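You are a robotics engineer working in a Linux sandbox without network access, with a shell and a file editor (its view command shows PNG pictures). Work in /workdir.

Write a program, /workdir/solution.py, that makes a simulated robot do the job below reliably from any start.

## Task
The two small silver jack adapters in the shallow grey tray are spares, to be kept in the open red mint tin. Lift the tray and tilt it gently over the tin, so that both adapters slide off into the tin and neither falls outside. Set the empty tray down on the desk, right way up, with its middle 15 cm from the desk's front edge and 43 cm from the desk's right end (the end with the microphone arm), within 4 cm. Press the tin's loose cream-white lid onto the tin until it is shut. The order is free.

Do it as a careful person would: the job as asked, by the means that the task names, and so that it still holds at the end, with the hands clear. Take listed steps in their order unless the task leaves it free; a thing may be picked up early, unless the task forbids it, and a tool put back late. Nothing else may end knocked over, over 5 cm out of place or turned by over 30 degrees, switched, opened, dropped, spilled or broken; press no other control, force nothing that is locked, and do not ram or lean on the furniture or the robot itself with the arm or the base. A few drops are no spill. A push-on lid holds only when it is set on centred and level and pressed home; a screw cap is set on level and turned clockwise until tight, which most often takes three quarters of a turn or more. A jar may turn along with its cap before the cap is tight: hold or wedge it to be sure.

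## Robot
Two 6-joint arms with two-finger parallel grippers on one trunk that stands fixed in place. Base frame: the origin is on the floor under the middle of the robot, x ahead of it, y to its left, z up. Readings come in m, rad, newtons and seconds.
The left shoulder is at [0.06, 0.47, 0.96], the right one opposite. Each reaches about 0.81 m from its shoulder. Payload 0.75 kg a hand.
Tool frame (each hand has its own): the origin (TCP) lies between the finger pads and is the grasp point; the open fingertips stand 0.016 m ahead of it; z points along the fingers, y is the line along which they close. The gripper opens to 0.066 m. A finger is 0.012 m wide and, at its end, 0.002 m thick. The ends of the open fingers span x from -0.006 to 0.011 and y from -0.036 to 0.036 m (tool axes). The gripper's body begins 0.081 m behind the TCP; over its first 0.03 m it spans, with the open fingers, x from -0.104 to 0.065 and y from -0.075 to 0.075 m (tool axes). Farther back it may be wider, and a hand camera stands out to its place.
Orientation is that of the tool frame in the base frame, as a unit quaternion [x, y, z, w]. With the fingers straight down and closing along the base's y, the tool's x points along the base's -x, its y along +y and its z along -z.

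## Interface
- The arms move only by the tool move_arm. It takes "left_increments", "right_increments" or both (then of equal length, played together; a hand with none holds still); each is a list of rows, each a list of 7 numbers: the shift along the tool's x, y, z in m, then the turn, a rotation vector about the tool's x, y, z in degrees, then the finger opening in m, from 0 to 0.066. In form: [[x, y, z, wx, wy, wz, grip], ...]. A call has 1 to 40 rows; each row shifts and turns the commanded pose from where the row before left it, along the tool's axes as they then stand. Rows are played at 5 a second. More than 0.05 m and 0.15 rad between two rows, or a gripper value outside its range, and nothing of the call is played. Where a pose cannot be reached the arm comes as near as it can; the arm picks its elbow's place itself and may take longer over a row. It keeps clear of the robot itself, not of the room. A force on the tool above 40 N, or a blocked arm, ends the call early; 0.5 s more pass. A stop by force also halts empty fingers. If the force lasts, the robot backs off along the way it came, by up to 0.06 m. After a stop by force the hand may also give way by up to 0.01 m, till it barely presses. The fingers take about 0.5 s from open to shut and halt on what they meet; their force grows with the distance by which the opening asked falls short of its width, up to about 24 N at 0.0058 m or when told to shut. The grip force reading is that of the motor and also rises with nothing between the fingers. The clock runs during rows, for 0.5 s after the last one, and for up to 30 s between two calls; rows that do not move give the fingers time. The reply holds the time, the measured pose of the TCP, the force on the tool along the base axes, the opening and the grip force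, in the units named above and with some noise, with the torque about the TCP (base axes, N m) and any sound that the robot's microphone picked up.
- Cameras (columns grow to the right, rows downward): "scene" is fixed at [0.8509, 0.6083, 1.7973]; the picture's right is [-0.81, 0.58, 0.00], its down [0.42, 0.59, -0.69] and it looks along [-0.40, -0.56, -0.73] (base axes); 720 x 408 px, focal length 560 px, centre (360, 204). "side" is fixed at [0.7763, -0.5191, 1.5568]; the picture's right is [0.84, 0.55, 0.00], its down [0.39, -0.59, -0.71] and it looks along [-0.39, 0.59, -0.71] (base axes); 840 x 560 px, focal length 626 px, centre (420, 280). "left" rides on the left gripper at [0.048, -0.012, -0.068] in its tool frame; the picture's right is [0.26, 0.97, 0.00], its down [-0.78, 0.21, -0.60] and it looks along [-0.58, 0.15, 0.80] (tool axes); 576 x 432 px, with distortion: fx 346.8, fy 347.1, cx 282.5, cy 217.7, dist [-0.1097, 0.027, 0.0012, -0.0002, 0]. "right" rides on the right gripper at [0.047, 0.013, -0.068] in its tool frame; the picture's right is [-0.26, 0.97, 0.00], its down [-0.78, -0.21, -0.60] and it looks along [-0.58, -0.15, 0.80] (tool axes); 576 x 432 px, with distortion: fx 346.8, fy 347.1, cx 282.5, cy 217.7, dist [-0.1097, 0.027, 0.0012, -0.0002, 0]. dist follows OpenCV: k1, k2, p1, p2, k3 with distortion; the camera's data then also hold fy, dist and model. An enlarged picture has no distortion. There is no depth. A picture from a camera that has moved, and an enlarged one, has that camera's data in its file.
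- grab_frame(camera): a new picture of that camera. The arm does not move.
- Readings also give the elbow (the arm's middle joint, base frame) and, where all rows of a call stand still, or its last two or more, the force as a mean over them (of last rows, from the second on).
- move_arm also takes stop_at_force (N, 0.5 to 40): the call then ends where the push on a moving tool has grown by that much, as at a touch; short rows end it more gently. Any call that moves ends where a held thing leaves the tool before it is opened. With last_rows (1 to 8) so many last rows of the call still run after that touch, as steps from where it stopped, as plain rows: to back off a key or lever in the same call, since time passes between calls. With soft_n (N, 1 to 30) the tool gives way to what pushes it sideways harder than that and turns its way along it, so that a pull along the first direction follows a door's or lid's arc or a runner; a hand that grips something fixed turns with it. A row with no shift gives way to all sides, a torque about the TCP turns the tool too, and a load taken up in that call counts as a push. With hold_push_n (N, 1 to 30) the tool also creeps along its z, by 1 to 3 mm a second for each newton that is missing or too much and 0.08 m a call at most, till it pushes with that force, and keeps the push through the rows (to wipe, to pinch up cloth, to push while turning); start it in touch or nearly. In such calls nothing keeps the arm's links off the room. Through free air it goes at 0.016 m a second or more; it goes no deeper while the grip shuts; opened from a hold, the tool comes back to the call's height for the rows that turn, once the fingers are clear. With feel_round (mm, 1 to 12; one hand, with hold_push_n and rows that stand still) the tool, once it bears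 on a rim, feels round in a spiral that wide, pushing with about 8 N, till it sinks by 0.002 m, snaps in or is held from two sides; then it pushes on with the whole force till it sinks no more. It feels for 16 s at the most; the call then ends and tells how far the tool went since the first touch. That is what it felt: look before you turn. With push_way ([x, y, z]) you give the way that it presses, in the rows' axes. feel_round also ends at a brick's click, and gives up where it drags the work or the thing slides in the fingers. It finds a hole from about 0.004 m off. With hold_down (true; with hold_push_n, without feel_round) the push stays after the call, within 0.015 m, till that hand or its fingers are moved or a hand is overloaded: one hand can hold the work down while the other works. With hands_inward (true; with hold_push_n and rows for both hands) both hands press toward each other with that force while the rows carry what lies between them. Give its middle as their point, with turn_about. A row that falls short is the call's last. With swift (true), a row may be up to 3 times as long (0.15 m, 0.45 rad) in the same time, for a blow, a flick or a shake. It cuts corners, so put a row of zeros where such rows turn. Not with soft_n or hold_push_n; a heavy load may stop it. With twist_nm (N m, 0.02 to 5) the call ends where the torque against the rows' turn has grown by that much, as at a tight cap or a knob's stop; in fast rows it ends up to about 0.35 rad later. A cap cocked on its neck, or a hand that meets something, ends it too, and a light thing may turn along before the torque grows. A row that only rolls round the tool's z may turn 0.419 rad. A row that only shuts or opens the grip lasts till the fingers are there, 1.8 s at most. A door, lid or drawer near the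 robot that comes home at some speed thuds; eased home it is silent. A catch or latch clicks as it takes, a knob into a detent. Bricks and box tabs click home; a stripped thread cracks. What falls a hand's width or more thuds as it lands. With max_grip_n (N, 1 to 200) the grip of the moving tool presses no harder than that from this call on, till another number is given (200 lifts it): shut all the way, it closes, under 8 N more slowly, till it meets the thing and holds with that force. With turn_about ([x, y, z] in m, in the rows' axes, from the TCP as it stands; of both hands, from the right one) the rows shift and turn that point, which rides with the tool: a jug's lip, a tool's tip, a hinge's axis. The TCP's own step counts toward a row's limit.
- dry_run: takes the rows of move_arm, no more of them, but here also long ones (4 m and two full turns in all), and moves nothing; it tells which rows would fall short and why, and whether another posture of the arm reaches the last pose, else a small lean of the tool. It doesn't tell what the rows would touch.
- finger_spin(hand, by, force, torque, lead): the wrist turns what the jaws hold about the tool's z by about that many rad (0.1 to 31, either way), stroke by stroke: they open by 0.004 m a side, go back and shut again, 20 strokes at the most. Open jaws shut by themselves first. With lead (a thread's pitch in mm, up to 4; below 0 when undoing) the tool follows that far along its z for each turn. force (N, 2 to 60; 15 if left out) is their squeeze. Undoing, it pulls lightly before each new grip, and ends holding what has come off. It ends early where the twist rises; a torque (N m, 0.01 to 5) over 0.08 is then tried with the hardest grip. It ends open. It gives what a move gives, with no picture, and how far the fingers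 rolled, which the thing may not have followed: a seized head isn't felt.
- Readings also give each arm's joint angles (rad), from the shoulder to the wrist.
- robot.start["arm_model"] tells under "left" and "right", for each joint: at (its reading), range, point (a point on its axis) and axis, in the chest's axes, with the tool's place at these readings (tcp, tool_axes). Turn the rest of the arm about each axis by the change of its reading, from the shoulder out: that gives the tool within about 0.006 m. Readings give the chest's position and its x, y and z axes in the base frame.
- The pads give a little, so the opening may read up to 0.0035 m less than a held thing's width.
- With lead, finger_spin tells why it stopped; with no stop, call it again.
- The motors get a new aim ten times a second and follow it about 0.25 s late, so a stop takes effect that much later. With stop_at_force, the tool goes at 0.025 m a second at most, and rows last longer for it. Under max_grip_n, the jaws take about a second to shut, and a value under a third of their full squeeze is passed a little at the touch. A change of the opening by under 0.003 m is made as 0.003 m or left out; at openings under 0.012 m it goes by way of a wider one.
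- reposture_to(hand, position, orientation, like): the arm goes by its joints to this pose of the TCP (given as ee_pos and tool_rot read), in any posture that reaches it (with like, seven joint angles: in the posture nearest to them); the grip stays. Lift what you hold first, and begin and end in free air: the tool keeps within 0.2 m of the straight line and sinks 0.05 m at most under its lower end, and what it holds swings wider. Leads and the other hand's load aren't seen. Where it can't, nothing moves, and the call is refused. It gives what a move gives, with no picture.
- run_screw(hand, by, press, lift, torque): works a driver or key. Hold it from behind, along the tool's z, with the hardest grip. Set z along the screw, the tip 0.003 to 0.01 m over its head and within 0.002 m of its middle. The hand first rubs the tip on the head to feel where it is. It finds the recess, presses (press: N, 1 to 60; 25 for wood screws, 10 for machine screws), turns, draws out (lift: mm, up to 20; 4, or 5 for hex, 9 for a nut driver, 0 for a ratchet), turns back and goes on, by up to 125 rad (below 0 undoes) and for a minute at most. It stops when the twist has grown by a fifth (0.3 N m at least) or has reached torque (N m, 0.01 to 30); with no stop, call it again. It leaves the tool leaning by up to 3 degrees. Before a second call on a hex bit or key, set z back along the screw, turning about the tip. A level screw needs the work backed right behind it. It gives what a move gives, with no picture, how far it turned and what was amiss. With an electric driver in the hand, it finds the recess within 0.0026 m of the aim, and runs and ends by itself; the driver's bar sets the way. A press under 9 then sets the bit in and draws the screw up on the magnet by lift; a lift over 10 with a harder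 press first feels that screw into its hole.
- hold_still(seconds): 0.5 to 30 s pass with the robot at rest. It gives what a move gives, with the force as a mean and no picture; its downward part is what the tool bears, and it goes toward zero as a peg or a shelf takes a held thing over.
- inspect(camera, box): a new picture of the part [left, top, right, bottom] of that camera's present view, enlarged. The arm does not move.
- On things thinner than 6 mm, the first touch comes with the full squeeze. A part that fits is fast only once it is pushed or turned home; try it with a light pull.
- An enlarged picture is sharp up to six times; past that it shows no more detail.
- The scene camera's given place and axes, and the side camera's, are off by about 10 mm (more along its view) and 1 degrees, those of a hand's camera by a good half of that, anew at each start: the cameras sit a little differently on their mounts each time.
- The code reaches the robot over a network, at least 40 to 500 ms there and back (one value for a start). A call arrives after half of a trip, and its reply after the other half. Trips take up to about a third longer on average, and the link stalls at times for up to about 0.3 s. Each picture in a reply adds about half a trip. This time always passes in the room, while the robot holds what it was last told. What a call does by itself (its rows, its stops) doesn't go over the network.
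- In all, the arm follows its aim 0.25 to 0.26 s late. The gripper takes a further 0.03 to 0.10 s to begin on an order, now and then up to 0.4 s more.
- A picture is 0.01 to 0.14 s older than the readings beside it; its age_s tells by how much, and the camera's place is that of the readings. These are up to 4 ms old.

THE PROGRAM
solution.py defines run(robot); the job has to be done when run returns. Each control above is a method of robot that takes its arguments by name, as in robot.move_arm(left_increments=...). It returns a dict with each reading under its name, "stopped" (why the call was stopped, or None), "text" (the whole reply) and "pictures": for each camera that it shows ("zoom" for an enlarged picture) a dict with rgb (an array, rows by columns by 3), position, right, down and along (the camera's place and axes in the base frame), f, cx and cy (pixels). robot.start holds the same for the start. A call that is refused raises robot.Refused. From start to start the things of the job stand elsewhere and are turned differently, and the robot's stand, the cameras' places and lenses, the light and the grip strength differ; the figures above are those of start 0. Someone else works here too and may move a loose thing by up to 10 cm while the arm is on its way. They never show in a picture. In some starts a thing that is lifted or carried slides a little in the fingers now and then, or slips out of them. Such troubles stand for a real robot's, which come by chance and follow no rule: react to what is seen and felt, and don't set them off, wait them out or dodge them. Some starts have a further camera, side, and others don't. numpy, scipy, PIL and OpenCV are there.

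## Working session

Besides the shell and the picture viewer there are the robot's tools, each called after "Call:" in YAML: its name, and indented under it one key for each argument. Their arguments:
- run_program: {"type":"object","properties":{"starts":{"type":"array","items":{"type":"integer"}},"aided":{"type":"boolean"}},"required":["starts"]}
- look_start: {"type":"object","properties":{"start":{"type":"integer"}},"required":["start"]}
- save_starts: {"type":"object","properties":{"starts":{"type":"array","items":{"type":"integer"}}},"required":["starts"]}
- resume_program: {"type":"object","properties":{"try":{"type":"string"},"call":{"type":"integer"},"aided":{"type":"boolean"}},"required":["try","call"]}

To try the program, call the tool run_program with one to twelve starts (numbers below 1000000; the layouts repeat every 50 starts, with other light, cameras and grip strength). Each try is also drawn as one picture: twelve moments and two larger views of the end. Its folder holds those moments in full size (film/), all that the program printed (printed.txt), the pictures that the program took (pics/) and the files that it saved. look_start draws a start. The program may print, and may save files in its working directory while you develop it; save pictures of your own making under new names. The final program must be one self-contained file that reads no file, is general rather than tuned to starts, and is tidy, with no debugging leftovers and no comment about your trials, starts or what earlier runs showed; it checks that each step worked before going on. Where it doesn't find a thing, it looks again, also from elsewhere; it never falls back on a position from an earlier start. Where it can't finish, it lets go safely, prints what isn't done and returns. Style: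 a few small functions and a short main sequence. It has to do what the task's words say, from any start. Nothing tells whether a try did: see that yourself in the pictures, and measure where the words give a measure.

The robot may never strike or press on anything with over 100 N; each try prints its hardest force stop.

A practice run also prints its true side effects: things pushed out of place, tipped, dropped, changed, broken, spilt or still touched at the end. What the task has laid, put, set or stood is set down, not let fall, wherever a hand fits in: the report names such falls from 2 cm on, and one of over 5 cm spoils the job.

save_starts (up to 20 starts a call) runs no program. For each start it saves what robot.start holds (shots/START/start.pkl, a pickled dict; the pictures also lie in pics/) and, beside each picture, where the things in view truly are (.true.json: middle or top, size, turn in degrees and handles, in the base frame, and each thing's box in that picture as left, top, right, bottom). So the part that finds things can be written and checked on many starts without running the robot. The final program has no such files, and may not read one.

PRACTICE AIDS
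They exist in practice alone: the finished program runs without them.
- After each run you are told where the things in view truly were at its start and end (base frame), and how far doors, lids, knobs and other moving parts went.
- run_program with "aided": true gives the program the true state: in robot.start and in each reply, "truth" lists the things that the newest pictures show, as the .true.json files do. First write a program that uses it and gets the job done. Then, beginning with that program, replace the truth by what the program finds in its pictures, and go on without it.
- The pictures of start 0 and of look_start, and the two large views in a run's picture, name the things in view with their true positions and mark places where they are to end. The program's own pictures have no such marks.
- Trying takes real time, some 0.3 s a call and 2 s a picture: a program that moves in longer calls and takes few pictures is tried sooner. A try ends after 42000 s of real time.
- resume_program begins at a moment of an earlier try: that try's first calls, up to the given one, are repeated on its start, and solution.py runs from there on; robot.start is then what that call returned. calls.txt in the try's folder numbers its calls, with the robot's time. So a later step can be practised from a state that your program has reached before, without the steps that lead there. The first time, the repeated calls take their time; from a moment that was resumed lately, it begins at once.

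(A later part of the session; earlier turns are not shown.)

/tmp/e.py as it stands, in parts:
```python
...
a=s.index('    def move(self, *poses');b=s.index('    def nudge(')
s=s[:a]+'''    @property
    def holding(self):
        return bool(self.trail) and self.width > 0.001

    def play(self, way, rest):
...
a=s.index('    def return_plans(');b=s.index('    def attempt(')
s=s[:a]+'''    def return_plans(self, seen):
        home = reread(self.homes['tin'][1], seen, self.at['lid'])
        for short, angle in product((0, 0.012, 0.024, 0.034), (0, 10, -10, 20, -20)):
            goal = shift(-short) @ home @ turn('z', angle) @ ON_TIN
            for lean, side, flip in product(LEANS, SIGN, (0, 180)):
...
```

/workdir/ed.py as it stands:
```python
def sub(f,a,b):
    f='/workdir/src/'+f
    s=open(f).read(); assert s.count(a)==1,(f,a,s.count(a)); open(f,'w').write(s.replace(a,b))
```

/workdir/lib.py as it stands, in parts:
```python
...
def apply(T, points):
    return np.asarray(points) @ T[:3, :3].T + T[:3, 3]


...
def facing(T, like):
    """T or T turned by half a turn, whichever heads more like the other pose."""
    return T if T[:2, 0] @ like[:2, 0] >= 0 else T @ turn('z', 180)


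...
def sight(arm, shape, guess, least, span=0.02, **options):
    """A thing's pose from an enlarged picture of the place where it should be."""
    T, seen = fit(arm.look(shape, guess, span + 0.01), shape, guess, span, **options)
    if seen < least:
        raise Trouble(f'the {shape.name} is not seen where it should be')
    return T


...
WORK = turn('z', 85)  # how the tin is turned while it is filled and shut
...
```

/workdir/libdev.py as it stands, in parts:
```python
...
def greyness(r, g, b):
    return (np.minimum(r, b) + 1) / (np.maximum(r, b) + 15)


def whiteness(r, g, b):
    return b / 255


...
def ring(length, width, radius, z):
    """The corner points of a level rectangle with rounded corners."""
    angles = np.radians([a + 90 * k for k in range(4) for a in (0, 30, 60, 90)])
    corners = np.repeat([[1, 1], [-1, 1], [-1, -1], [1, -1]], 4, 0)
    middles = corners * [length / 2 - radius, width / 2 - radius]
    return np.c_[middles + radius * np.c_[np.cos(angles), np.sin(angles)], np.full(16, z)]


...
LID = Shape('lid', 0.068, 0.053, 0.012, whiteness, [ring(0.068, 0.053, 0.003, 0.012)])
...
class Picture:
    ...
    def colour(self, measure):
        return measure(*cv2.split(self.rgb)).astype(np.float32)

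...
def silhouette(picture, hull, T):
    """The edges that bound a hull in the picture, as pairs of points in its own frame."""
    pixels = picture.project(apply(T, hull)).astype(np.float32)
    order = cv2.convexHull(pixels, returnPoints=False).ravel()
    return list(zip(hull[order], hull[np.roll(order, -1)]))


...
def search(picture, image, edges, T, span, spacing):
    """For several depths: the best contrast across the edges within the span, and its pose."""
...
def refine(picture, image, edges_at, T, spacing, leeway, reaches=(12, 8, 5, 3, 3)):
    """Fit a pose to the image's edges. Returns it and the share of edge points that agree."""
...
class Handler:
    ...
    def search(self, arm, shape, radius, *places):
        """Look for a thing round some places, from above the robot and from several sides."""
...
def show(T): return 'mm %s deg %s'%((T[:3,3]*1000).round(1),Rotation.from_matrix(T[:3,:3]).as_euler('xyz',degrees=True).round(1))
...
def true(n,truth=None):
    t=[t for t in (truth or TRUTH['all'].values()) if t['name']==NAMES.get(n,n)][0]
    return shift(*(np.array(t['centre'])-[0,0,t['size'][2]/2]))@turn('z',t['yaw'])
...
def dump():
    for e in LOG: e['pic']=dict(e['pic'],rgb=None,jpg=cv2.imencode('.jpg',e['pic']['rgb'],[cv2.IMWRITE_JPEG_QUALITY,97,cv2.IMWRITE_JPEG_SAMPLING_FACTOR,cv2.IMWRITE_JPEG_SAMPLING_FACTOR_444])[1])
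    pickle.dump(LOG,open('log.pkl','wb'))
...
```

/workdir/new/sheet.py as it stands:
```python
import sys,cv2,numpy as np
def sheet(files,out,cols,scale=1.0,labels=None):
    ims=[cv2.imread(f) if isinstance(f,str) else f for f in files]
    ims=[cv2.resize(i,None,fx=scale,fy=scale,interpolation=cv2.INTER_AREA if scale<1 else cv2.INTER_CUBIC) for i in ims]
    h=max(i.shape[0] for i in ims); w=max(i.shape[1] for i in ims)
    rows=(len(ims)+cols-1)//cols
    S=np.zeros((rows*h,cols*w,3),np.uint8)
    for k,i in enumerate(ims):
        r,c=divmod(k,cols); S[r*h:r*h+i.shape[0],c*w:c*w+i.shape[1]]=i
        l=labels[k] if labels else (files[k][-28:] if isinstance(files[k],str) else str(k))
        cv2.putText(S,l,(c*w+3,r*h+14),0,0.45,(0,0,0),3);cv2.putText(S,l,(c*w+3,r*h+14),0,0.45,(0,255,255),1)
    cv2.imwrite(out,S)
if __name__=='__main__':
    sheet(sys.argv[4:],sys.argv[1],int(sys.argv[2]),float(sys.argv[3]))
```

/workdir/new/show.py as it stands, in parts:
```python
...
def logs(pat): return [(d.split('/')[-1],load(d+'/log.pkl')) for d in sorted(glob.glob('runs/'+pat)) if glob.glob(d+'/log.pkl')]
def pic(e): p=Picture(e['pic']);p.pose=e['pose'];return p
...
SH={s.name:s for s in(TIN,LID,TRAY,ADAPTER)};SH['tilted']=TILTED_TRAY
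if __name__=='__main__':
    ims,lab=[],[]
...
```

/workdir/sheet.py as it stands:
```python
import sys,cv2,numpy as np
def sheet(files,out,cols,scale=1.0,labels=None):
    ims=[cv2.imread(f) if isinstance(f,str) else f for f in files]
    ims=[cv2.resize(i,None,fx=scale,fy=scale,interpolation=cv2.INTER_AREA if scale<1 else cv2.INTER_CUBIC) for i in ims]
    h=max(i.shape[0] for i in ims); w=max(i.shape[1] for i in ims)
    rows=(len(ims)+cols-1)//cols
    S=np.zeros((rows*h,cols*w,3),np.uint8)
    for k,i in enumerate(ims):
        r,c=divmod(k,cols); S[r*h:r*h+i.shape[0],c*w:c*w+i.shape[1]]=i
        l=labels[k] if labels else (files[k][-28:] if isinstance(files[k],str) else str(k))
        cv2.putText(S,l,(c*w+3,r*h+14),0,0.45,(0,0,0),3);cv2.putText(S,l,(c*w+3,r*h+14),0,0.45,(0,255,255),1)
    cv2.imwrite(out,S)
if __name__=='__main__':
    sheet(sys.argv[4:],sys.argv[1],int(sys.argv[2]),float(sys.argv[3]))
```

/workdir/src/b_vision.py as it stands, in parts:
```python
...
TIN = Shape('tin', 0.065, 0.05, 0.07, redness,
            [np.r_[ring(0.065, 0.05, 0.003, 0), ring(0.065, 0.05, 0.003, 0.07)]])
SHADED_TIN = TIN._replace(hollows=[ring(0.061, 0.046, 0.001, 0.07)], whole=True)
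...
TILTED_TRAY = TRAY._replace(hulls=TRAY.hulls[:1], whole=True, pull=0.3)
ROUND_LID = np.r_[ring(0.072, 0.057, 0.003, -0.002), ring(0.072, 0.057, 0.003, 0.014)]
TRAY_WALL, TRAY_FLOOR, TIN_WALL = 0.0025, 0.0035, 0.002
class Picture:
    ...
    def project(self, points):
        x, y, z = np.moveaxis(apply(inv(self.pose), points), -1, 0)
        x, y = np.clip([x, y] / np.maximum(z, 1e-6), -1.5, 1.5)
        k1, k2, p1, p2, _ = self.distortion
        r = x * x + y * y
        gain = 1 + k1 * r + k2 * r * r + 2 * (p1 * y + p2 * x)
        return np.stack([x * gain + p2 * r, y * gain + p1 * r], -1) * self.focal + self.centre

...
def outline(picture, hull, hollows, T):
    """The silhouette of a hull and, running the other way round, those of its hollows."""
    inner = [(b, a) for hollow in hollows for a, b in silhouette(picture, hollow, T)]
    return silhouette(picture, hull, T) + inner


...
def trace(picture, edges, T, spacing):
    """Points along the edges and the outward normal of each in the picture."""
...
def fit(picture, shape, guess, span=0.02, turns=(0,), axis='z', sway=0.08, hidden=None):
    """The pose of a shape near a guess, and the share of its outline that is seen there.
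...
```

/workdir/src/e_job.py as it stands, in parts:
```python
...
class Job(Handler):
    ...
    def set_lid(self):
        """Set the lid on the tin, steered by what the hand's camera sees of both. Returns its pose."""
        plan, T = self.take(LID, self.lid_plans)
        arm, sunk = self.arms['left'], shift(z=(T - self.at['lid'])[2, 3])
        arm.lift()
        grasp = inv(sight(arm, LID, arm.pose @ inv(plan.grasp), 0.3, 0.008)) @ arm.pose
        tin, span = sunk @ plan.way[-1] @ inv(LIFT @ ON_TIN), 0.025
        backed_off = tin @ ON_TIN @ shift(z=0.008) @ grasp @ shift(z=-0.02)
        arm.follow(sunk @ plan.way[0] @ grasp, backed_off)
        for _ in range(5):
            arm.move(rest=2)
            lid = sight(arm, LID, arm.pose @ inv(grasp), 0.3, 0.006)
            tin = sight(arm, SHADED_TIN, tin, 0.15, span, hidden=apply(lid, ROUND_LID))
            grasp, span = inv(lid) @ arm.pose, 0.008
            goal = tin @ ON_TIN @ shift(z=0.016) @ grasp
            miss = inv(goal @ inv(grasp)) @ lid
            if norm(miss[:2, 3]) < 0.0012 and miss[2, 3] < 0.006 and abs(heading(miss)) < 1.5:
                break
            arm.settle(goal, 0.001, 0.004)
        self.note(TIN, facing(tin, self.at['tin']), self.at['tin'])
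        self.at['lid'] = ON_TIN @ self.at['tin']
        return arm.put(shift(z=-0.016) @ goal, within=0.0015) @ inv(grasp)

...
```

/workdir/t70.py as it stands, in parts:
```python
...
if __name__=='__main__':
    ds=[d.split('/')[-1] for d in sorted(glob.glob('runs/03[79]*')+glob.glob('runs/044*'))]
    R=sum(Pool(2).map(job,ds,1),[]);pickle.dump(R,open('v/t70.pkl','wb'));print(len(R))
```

View /workdir/v/a.png

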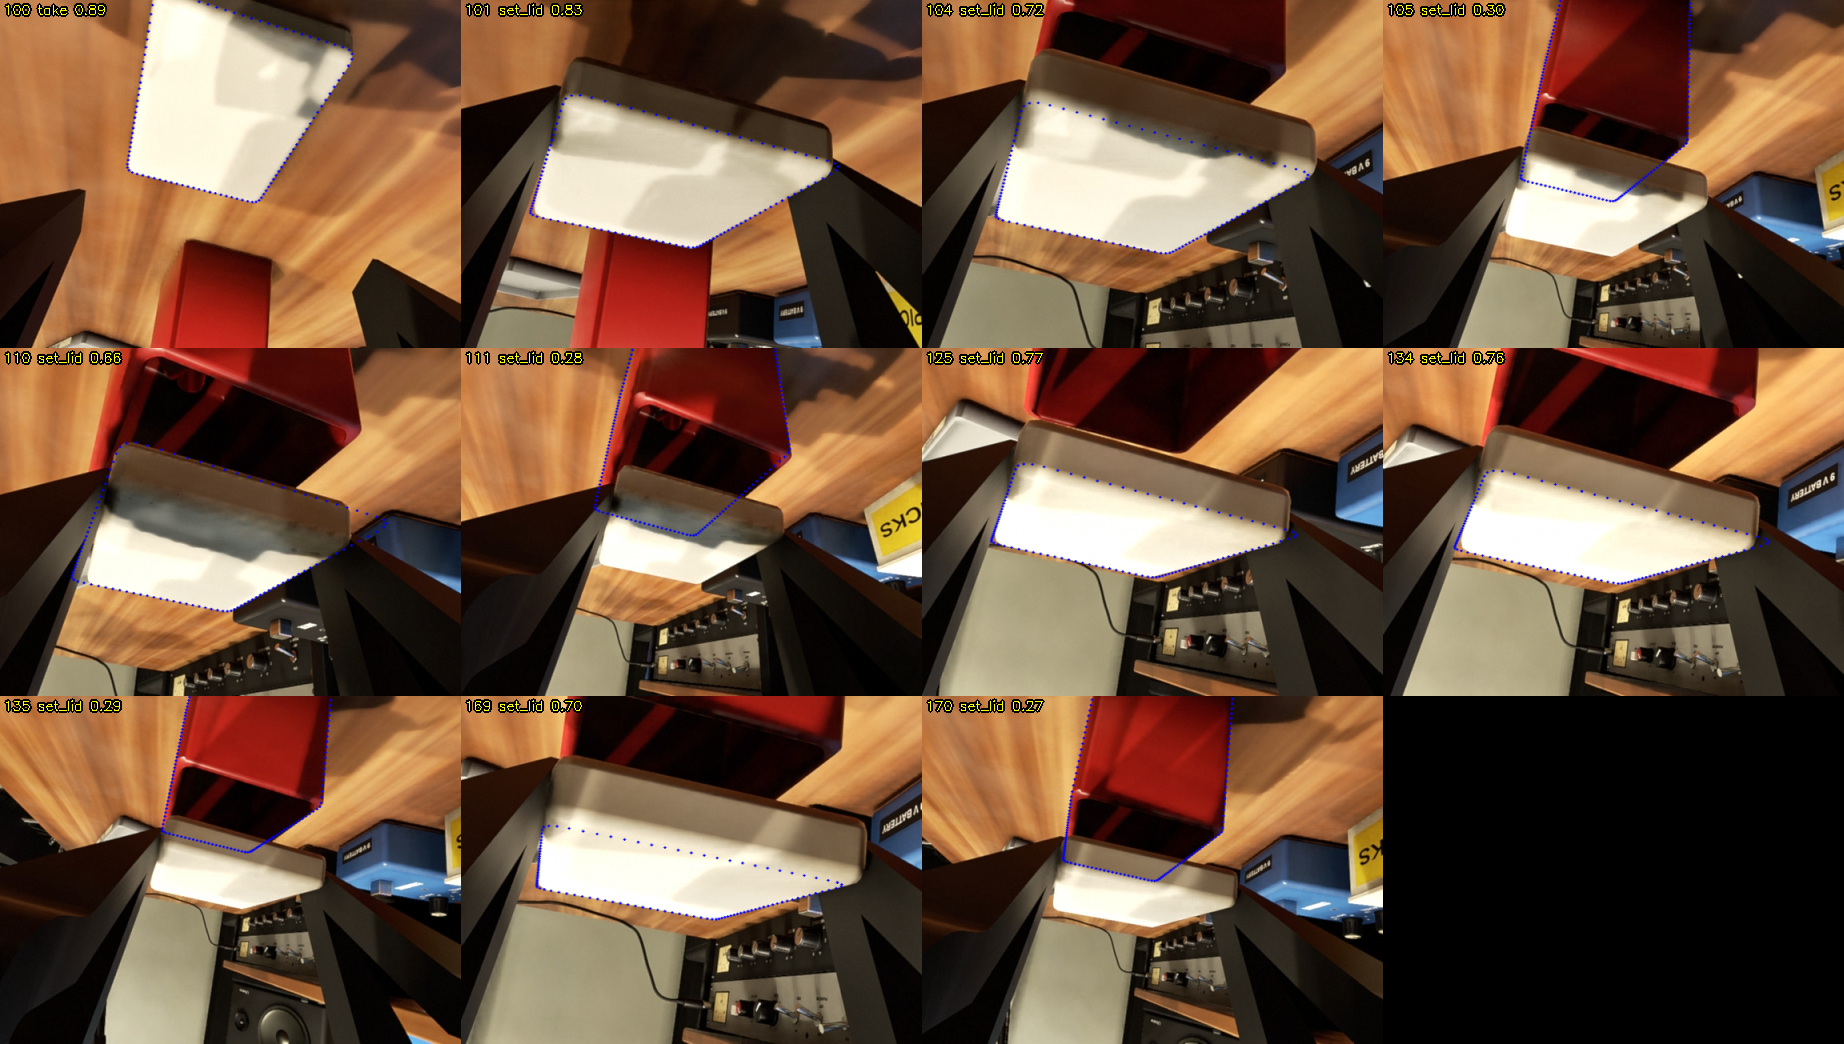

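```bash
cd /workdir; cat > t74.py <<'E'
from show import *
def tru(e,n): return true(n,list(e['truth'].values()))
for n,L in logs('0[34][0-9]*'):
    if int(n[:3])<37 or 40<=int(n[:3])<44: continue
    out=[]
    for i,e in enumerate(L):
        if e['tag']=='set_lid' and e['shape']=='tin':
            l=L[i-1];tin=facing(e['T'],WORK)
            seen=apply(inv(tin),l['T'][:3,3]);t=apply(inv(facing(tru(e,'tin'),WORK)),tru(l,'lid')[:3,3])
            if e['span']>.02: out.append('||')
            out.append('%.0f,%.0f(%.0f,%.0f)'%(*(seen-t)[:2]*1000,*t[:2]*1000))
    lidon=[x.split()[2] for x in open(f'runs/{n}/trace.txt') if 'LIDON' in x]
    print(n[:3]+n[9:],' '.join(out),lidon)
E
python3 t74.py
```

```text
0370  []
03718  []
03720  []
03725  []
03738  []
03739  []
0391 || -2,-1(17,-5) -3,1(1,-1) -2,0(4,-1) -1,0(2,-1) ['0,0,70/0,0,0']
03915 || -0,-1(11,-1) -1,-1(1,2) ['0,0,71/0,0,0']
03928 || -1,-1(12,2) -2,-0(-0,1) -2,-0(2,0) ['0,0,71/0,0,0']
0393 || -3,-1(17,-10) -3,-0(3,-1) ['0,0,71/0,0,-1']
03931 || -0,-1(12,1) -3,-1(-1,-0) -2,-1(3,0) -2,-1(2,0) ['0,0,71/0,0,1']
0398  []
04410 || -3,-4(6,7) -0,-0(3,4) -1,-0(-0,0) ['0,0,71/0,0,1']
04411 || -3,-0(12,-10) -3,-1(5,2) -3,-0(2,1) ['0,0,71/0,0,-1']
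04414 || 0,-1(4,-2) 1,-0(0,0) ['0,0,70/0,0,2']
04416 || -1,-1(17,5) -2,-0(1,0) ['0,-0,70/0,0,1']
04417 || -5,-0(14,-13) -4,0(5,-0) ['3,0,70/0,0,0']
04419 || -1,1(2,-11) -1,-0(2,-2) -1,0(1,0) ['0,-0,71/0,0,-1']
04421  []
0444 || -3,1(2,-10) 1,1(3,-1) 6,1(-2,-0) 15,6(-6,-1) 12,3(-15,-7) || -6,4(-0,-15) || 3,2(-4,-8) 5,1(-2,-1) 7,2(-6,-0) 4,1(-8,-4) 7,2(-4,-2) || 2,1(1,-11) 6,1(-2,-0) 5,-0(-8,-1) 7,1(-4,-2) 8,1(-8,-0) || 4,3(3,-7) -2,-3(-5,-3) 0,0(3,4) -1,2(-2,-1) -4,0(1,-2) ['-11,-2,70/0,0,5', '-9,-2,70/0,0,2', '-7,3,70/0,0,2', '3,0,70/0,0,-0']
```

```bash
cd /workdir; cat > t75.py <<'E'
from show import *
import libdev as lib
from multiprocessing import Pool
def tru(e,n): return true(n,list(e['truth'].values()))
FULL=np.r_[ring(0.068,0.053,0.003,0),ring(0.068,0.053,0.003,0.012)]
def pale(r,g,b): return (whiteness(r,g,b)+greyness(r,g,b))/2
def pale2(r,g,b): return np.log(b+30)/2.5
def fit2(picture,colour,guess,span,sway=.08):
    image,spacing=picture.colour(colour),.068/12
    edges_at=lambda T:silhouette(picture,FULL,T)+silhouette(picture,LID.hulls[0],T)
    starts=sorted(search(picture,image,edges_at(guess),guess,span,spacing),key=lambda s:-s[0])
    fits=[refine(picture,image,edges_at,T,spacing/4,(.03,.03,.03,sway,sway,sway)) for _,T in starts]
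    return max(fits,key=lambda f:f[1])
def job(d):
    n,L=logs(d)[0];out={k:[] for k in('old','pale','white','log')};ims=[]
    for i,e in enumerate(L):
        if e['tag']=='set_lid' and e['shape']=='tin':
            l=L[i-1];tin=facing(e['T'],WORK);p=pic(l);t=apply(inv(facing(tru(e,'tin'),WORK)),tru(l,'lid')[:3,3])
            for k,c in(('old',None),('pale',pale),('white',whiteness),('log',pale2)):
                T,s=(l['T'],l['seen']) if c is None else fit2(p,c,l['guess'],.006)
                out[k].append('%.0f,%.0f/%.0f'%(*(apply(inv(tin),T[:3,3])-t)[:2]*1000,s*100))
    return n,out
if __name__=='__main__':
    for n,out in Pool(2).map(job,[d.split('/')[-1] for d in sorted(glob.glob('runs/039*')+glob.glob('runs/044*')) if not d.endswith(('t8','21'))],1):
        for k,v in out.items(): print(n[9:],k[:3],' '.join(v))
E
time OMP_NUM_THREADS=1 python3 t75.py
```

```text
1 old -2,-1/62 -3,1/63 -2,0/62 -1,0/63
1 pal -3,-1/67 -4,1/70 -2,0/68 -2,0/67
1 whi -3,-1/65 -4,1/67 -2,0/66 -2,0/65
1 log -3,-1/66 -4,1/68 -2,0/66 -2,0/66
15 old -0,-1/65 -1,-1/59
15 pal -1,-1/68 -1,-1/66
15 whi 1,-1/56 -1,-1/65
15 log 2,-1/54 -1,-1/62
28 old -1,-1/60 -2,-0/61 -2,-0/62
28 pal -3,-1/64 -3,-0/62 -2,-0/66
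28 whi -3,-1/61 -3,-0/68 -3,-0/68
28 log -3,-1/62 -3,-0/58 -2,-0/63
3 old -3,-1/79 -3,-0/79
3 pal -4,-0/78 -3,-0/79
3 whi -4,-0/77 -3,-0/78
3 log -4,-0/77 -3,-0/78
31 old -0,-1/61 -3,-1/62 -2,-1/65 -2,-1/63
31 pal -1,-1/69 -3,-0/68 -2,-1/70 -3,-1/67
31 whi -1,-1/64 -4,-0/64 -2,-1/68 -3,-1/66
31 log -1,-1/66 -3,-0/66 -2,-1/67 -3,-1/66
10 old -3,-4/59 -0,-0/66 -1,-0/64
10 pal -3,-4/63 -3,-0/71 -3,-0/72
10 whi -3,-4/61 -3,-1/65 -3,-0/65
10 log -2,-4/56 -2,-0/65 -3,-0/66
11 old -3,-0/64 -3,-1/69 -3,-0/74
11 pal -3,-0/73 -3,-1/73 -3,-0/74
11 whi -3,-0/69 -2,-1/68 -3,-0/71
11 log -3,-0/72 -3,-1/72 -3,-0/73
14 old 0,-1/63 1,-0/62
14 pal -2,-1/70 -1,-0/68
14 whi -1,-1/64 -1,-0/64
14 log -1,-1/63 -1,-0/62
16 old -1,-1/65 -2,-0/62
16 pal -2,-1/69 -2,-0/71
16 whi -3,-1/63 -2,-0/68
16 log -2,-1/62 -2,-0/64
17 old -5,-0/85 -4,0/81
17 pal -6,-0/78 -6,0/82
17 whi -5,-0/74 -6,0/78
17 log -6,-0/78 -6,0/82
19 old -1,1/61 -1,-0/61 -1,0/60
19 pal -2,1/71 -2,-0/66 -2,0/66
19 whi -2,1/69 -2,-0/67 -2,0/67
19 log -2,1/68 -2,0/63 -2,0/63
4 old -3,1/65 1,1/72 6,1/62 15,6/63 12,3/66 -6,4/69 3,2/80 5,1/73 7,2/72 4,1/77 7,2/76 2,1/68 6,1/70 5,-0/68 7,1/71 8,1/66 4,3/68 -2,-3/65 0,0/69 -1,2/71 -4,0/70
4 pal -4,1/70 0,1/69 -1,1/62 4,3/57 12,3/55 -10,4/73 -3,-0/58 1,-1/58 1,-1/57 -1,-1/57 1,0/59 -2,0/62 2,1/62 2,-0/64 -1,1/75 4,1/58 -3,3/74 -10,-3/75 -1,0/68 -4,1/80 -6,0/76
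4 whi -4,1/69 0,1/71 -1,1/63 3,3/58 5,1/52 -10,4/73 -3,-0/60 -1,-0/59 1,0/58 -1,-1/59 1,0/60 -2,0/62 3,-1/60 0,-1/64 2,1/61 4,1/59 -3,3/73 -10,-3/73 -1,0/67 -5,1/80 -7,0/76
4 log -4,1/68 0,1/69 -1,1/55 3,3/58 12,3/55 -6,4/73 -2,1/62 -1,-0/57 1,-0/55 -1,-1/57 -1,1/66 -5,-0/74 2,1/63 -3,-1/70 -1,1/75 3,1/58 -3,3/74 -9,-3/76 -4,-0/78 -4,1/75 -6,0/76
real	0m18.386s
user	0m26.701s
sys	0m0.360s
```

```bash
cd /workdir; cat > t76.py <<'E'
from t75 import *
ims=[];lab=[]
for r,k in (('044_start17',1),('044_start11',2),('044_start4',17),('044_start4',20)):
    n,L=logs(r)[0];I=[i for i,e in enumerate(L) if e['tag']=='set_lid' and e['shape']=='tin'];i=I[k];l=L[i-1];e=L[i]
    p=pic(l);T,s=fit2(p,pale,l['guess'],.006);im=bgr(l)
    X,N=trace(p,silhouette(p,FULL,T)+silhouette(p,LID.hulls[0],T),T,.002)
    for u in p.project(apply(T,X)): cv2.circle(im,tuple(np.round(u*8).astype(int).tolist()),8,(255,0,0),-1,cv2.LINE_AA,3)
    ims.append(im);lab.append(f'{r} {i} {show(inv(facing(e["T"],WORK))@facing(T,WORK))}')
    p=pic(e);im=bgr(e);T=e['T']
    X,N=trace(p,outline(p,TIN.hulls[0],SHADED_TIN.hollows,T),T,.002)
    for u in p.project(apply(T,X)): cv2.circle(im,tuple(np.round(u*8).astype(int).tolist()),8,(0,255,0),-1,cv2.LINE_AA,3)
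    ims.append(im);lab.append(f'{show(T)}')
sheet(ims,'v/a.png',4,0.85,lab)
E
python3 t76.py
```

```text
(no output)
```

View /workdir/v/a.png

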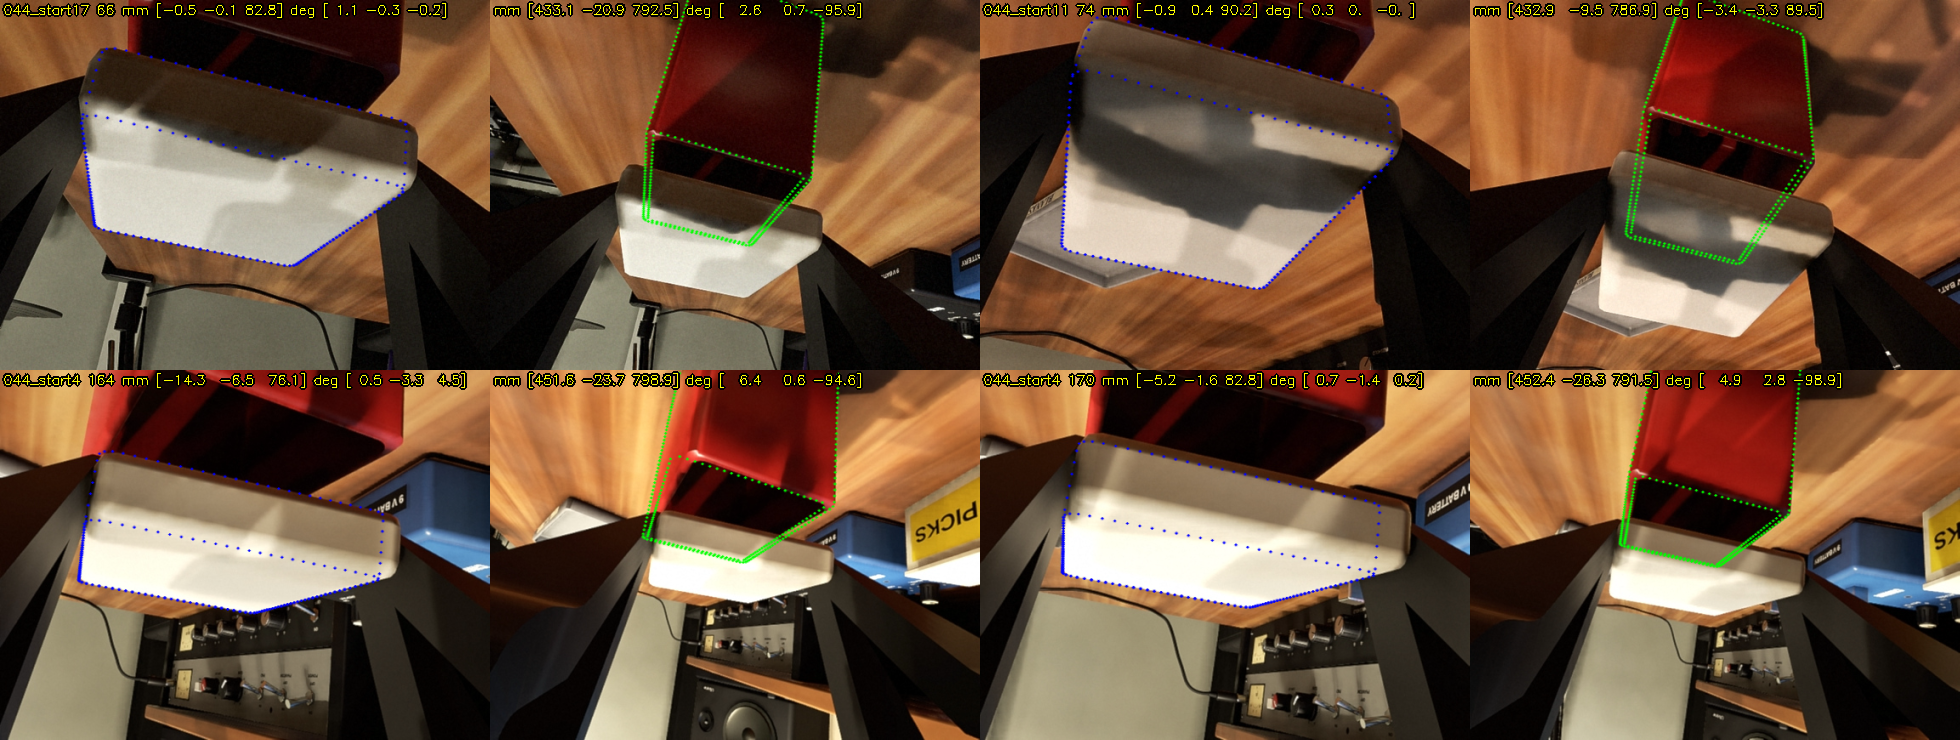

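```bash
cd /workdir; cat > t77.py <<'E'
from show import *
from multiprocessing import Pool
def tru(e,n): return true(n,list(e['truth'].values()))
def pale(r,g,b): return (whiteness(r,g,b)+greyness(r,g,b))/2
def lg(r,g,b): return np.log(g+20)/2.5
def rounded(r):
    return np.vstack([ring(.068-2*r*(1-np.cos(a)),.053-2*r*(1-np.cos(a)),max(.003-r*(1-np.cos(a)),0),z) for a in np.radians([0,45,90]) for z in (r-r*np.sin(a),.012-r+r*np.sin(a))])
def fit2(picture,colour,guess,span,r,top,sway=.08):
    image,spacing=picture.colour(colour),.068/12;H=rounded(r)
    TOP=ring(.068-.6*r,.053-.6*r,.003-.3*r,.012-.3*r)
    edges_at=lambda T:(silhouette(picture,H,T) if top<2 else [])+(silhouette(picture,TOP,T) if top else [])
    starts=sorted(search(picture,image,edges_at(guess),guess,span,spacing),key=lambda s:-s[0])
    fits=[refine(picture,image,edges_at,T,spacing/4,(.03,.03,.03,sway,sway,sway)) for _,T in starts]
    return max(fits,key=lambda f:f[1])
V=[(c,r,top) for c in(whiteness,pale,lg) for r in(.0015,.003) for top in(0,1,2)]
def job(d):
    n,L=logs(d)[0];out=[]
    for i,e in enumerate(L):
        if e['tag']=='set_lid' and e['shape']=='tin':
            l=L[i-1];tin=facing(e['T'],WORK);p=pic(l);t=apply(inv(facing(tru(e,'tin'),WORK)),tru(l,'lid')[:3,3])
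            if n.endswith('t4') and i in(109,111,113,115,162,164): continue
            out.append([(apply(inv(tin),l['T'][:3,3])-t)*1000]+[(apply(inv(tin),fit2(p,c,l['guess'],.006,r,top)[0][:3,3])-t)*1000 for c,r,top in V])
    return n,np.array(out)
if __name__=='__main__':
    R=Pool(2).map(job,[d.split('/')[-1] for d in sorted(glob.glob('runs/03[5-9]*')+glob.glob('runs/044*'))],1);R=[(n,o) for n,o in R if len(o)]
    pickle.dump(R,open('v/t77.pkl','wb'))
    A=np.vstack([o for n,o in R]);print([n[:3]+n[9:] for n,o in R])
    for k,v in enumerate(['old']+V): print(v if k==0 else (v[0].__name__[:3],*v[1:]),'mean',A[:,k].mean(0).round(1),'sd',A[:,k].std(0).round(1),' '.join('%.0f'%np.median(o[:,k,0]) for n,o in R))
E
time OMP_NUM_THREADS=1 python3 t77.py
```

```text
multiprocessing.pool.RemoteTraceback: 
"""
Traceback (most recent call last):
  File "/workdir/t77.py", line 17, in job
    n,L=logs(d)[0];out=[]
        ~~~~~~~^^^
IndexError: list index out of range
"""

The above exception was the direct cause of the following exception:

Traceback (most recent call last):
  File "/workdir/t77.py", line 25, in <module>
    R=Pool(2).map(job,[d.split('/')[-1] for d in sorted(glob.glob('runs/03[5-9]*')+glob.glob('runs/044*'))],1);R=[(n,o) for n,o in R if len(o)]
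IndexError: list index out of range

real	1m16.885s
user	1m53.669s
sys	0m0.638s
```

```bash
cd /workdir; sed -i "s#\[d.split('/')\[-1\] for d in sorted(glob.glob('runs/03\[5-9\]\*')+glob.glob('runs/044\*'))\]#[d.split('/')[1] for d in sorted(glob.glob('runs/03[5-9]*/log.pkl')+glob.glob('runs/044*/log.pkl'))]#" t77.py; time OMP_NUM_THREADS=1 python3 t77.py
```

```text
['0391', '03915', '03928', '0393', '03931', '04410', '04411', '04414', '04416', '04417', '04419', '0444']
old mean [-0.1  0.2  0.1] sd [3.5 1.3 3.9] -2 -0 -2 -3 -2 -1 -3 0 -1 -4 -1 4
('whi', 0.0015, 0) mean [-1.2 -0.1  0.9] sd [1.6 1.1 3.9] -1 0 -2 -1 -1 -1 -1 0 -1 -3 -0 -1
('whi', 0.0015, 1) mean [-0.7  0.   1. ] sd [1.9 1.1 3.8] -1 1 -1 -1 -1 -1 -1 0 -1 -3 -0 0
('whi', 0.0015, 2) mean [1.7 0.5 1.3] sd [3.4 1.4 3.9] -0 1 0 -1 -0 0 -1 1 1 -3 2 6
('whi', 0.003, 0) mean [0.5 0.1 1.9] sd [1.3 1.  3.9] 0 2 0 1 1 0 -0 2 0 -0 1 0
('whi', 0.003, 1) mean [0.6 0.2 2. ] sd [1.7 1.1 3.9] 0 2 0 1 2 0 0 2 1 -0 1 0
('whi', 0.003, 2) mean [3.4 0.8 2.5] sd [3.3 1.4 3.9] 2 3 2 1 2 2 1 3 2 -1 4 7
('pal', 0.0015, 0) mean [-1.1  0.   1. ] sd [1.8 1.1 3.9] -2 0 -1 -1 -1 -1 -2 0 -1 -3 -0 -1
('pal', 0.0015, 1) mean [-0.7  0.1  1.1] sd [1.6 1.1 3.8] -1 0 -1 -1 -0 -1 -1 0 -1 -3 -0 -0
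('pal', 0.0015, 2) mean [0.8 0.5 1.3] sd [2.4 1.3 3.9] -0 1 0 -1 0 1 -1 1 0 -3 2 3
('pal', 0.003, 0) mean [1.  0.1 1.9] sd [1.4 1.1 3.9] 0 2 0 1 1 0 -0 2 0 -0 1 2
('pal', 0.003, 1) mean [0.8 0.2 2. ] sd [1.6 1.1 3.9] 0 2 0 0 1 0 0 2 1 -0 1 1
('pal', 0.003, 2) mean [3.1 0.8 2.5] sd [3.1 1.4 3.9] 2 2 2 1 2 2 1 3 2 -1 4 5
('lg', 0.0015, 0) mean [-0.7  0.   1. ] sd [1.6 1.1 3.9] -1 0 -1 -1 -1 -1 -1 0 -1 -3 -0 -0
('lg', 0.0015, 1) mean [-0.7  0.1  1.1] sd [1.7 1.1 3.9] -1 0 -1 -1 -0 -1 -1 0 -1 -3 -0 -0
('lg', 0.0015, 2) mean [1.  0.5 1.3] sd [3.7 1.4 3.9] -0 1 0 -1 0 1 -1 2 0 -3 2 3
('lg', 0.003, 0) mean [1.4 0.2 2. ] sd [1.5 1.1 3.9] 0 2 1 1 1 0 -0 2 1 -0 1 2
('lg', 0.003, 1) mean [1.3 0.2 2.1] sd [1.4 1.1 3.9] 1 2 1 0 2 0 0 2 1 -0 1 2
('lg', 0.003, 2) mean [3.  0.8 2.5] sd [3.1 1.4 3.9] 2 3 3 1 2 3 1 3 2 -1 3 5
real	1m13.306s
user	1m51.664s
sys	0m0.636s
```

```bash
cd /workdir; cat > e1.py <<'E'
from ed import sub
sub('b_vision.py','''ROUND_LID = np.r_''','''HELD_LID = LID._replace(hulls=[np.vstack([  # from so near, its rounded edges matter
    ring(0.068 - 2 * inset, 0.053 - 2 * inset, 0.003 - inset, 0.006 + z * side)
    for inset, z in ((0, 0.0033), (0.0008, 0.0052), (0.0027, 0.006)) for side in (-1, 1)])])
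ROUND_LID = np.r_''')
sub('e_job.py',"inv(sight(arm, LID, arm.pose @ inv(plan.grasp), 0.3, 0.008))","inv(sight(arm, HELD_LID, arm.pose @ inv(plan.grasp), 0.3, 0.008))")
sub('e_job.py',"lid = sight(arm, LID, arm.pose @ inv(grasp), 0.3, 0.006)","lid = sight(arm, HELD_LID, arm.pose @ inv(grasp), 0.3, 0.006)")
E
python3 e1.py; ./mk.sh log; cat > t78.py <<'E'
from show import *
for n,L in logs('0[34][49]*'):
    if int(n[:3])<39: continue
    out=[]
    for i,e in enumerate(L):
        if e['tag']=='set_lid' and e['shape']=='lid':
            T,s=fit(pic(e),HELD_LID,e['guess'],e['span']);out.append('%.0f:%s'%(s*100,','.join('%.0f'%(x*1000) for x in (inv(e['T'])@T)[:3,3])))
    print(n[4:],' '.join(out[:9]))
E
python3 t78.py
```

```text
start1 73:-1,-0,2 69:-2,-0,2 70:-2,-0,2 69:-2,-0,2 69:-2,-0,2
start15 69:0,0,2 69:2,0,2 69:2,0,2
start28 71:-1,-0,2 71:-0,-0,2 77:-2,-0,2 73:-2,-0,2
start3 71:-2,-0,2 83:-3,-0,2 81:-3,-0,2
start31 71:-2,-0,2 66:-3,-0,2 66:-3,-0,2 72:-3,-0,2 68:-3,-0,2
start8 
start10 70:-0,0,2 69:2,0,2 74:0,0,2 72:1,0,2
start11 72:1,0,2 78:2,0,2 75:4,0,2 75:2,0,2
start14 72:-2,-0,2 71:-1,-0,2 71:-1,-0,3
start16 77:-2,-0,2 73:-1,-0,3 75:-2,-0,2
start17 78:-2,-0,2 78:-4,-0,2 80:-4,-0,2
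start19 71:1,0,2 76:2,0,2 74:2,0,2 73:2,0,2
start21 
start4 76:-3,-0,1 73:2,0,1 74:2,-0,1 70:-4,-1,1 75:-11,-3,-1 52:-6,-4,-1 82:1,0,1 81:-1,-0,1 75:6,1,0
```

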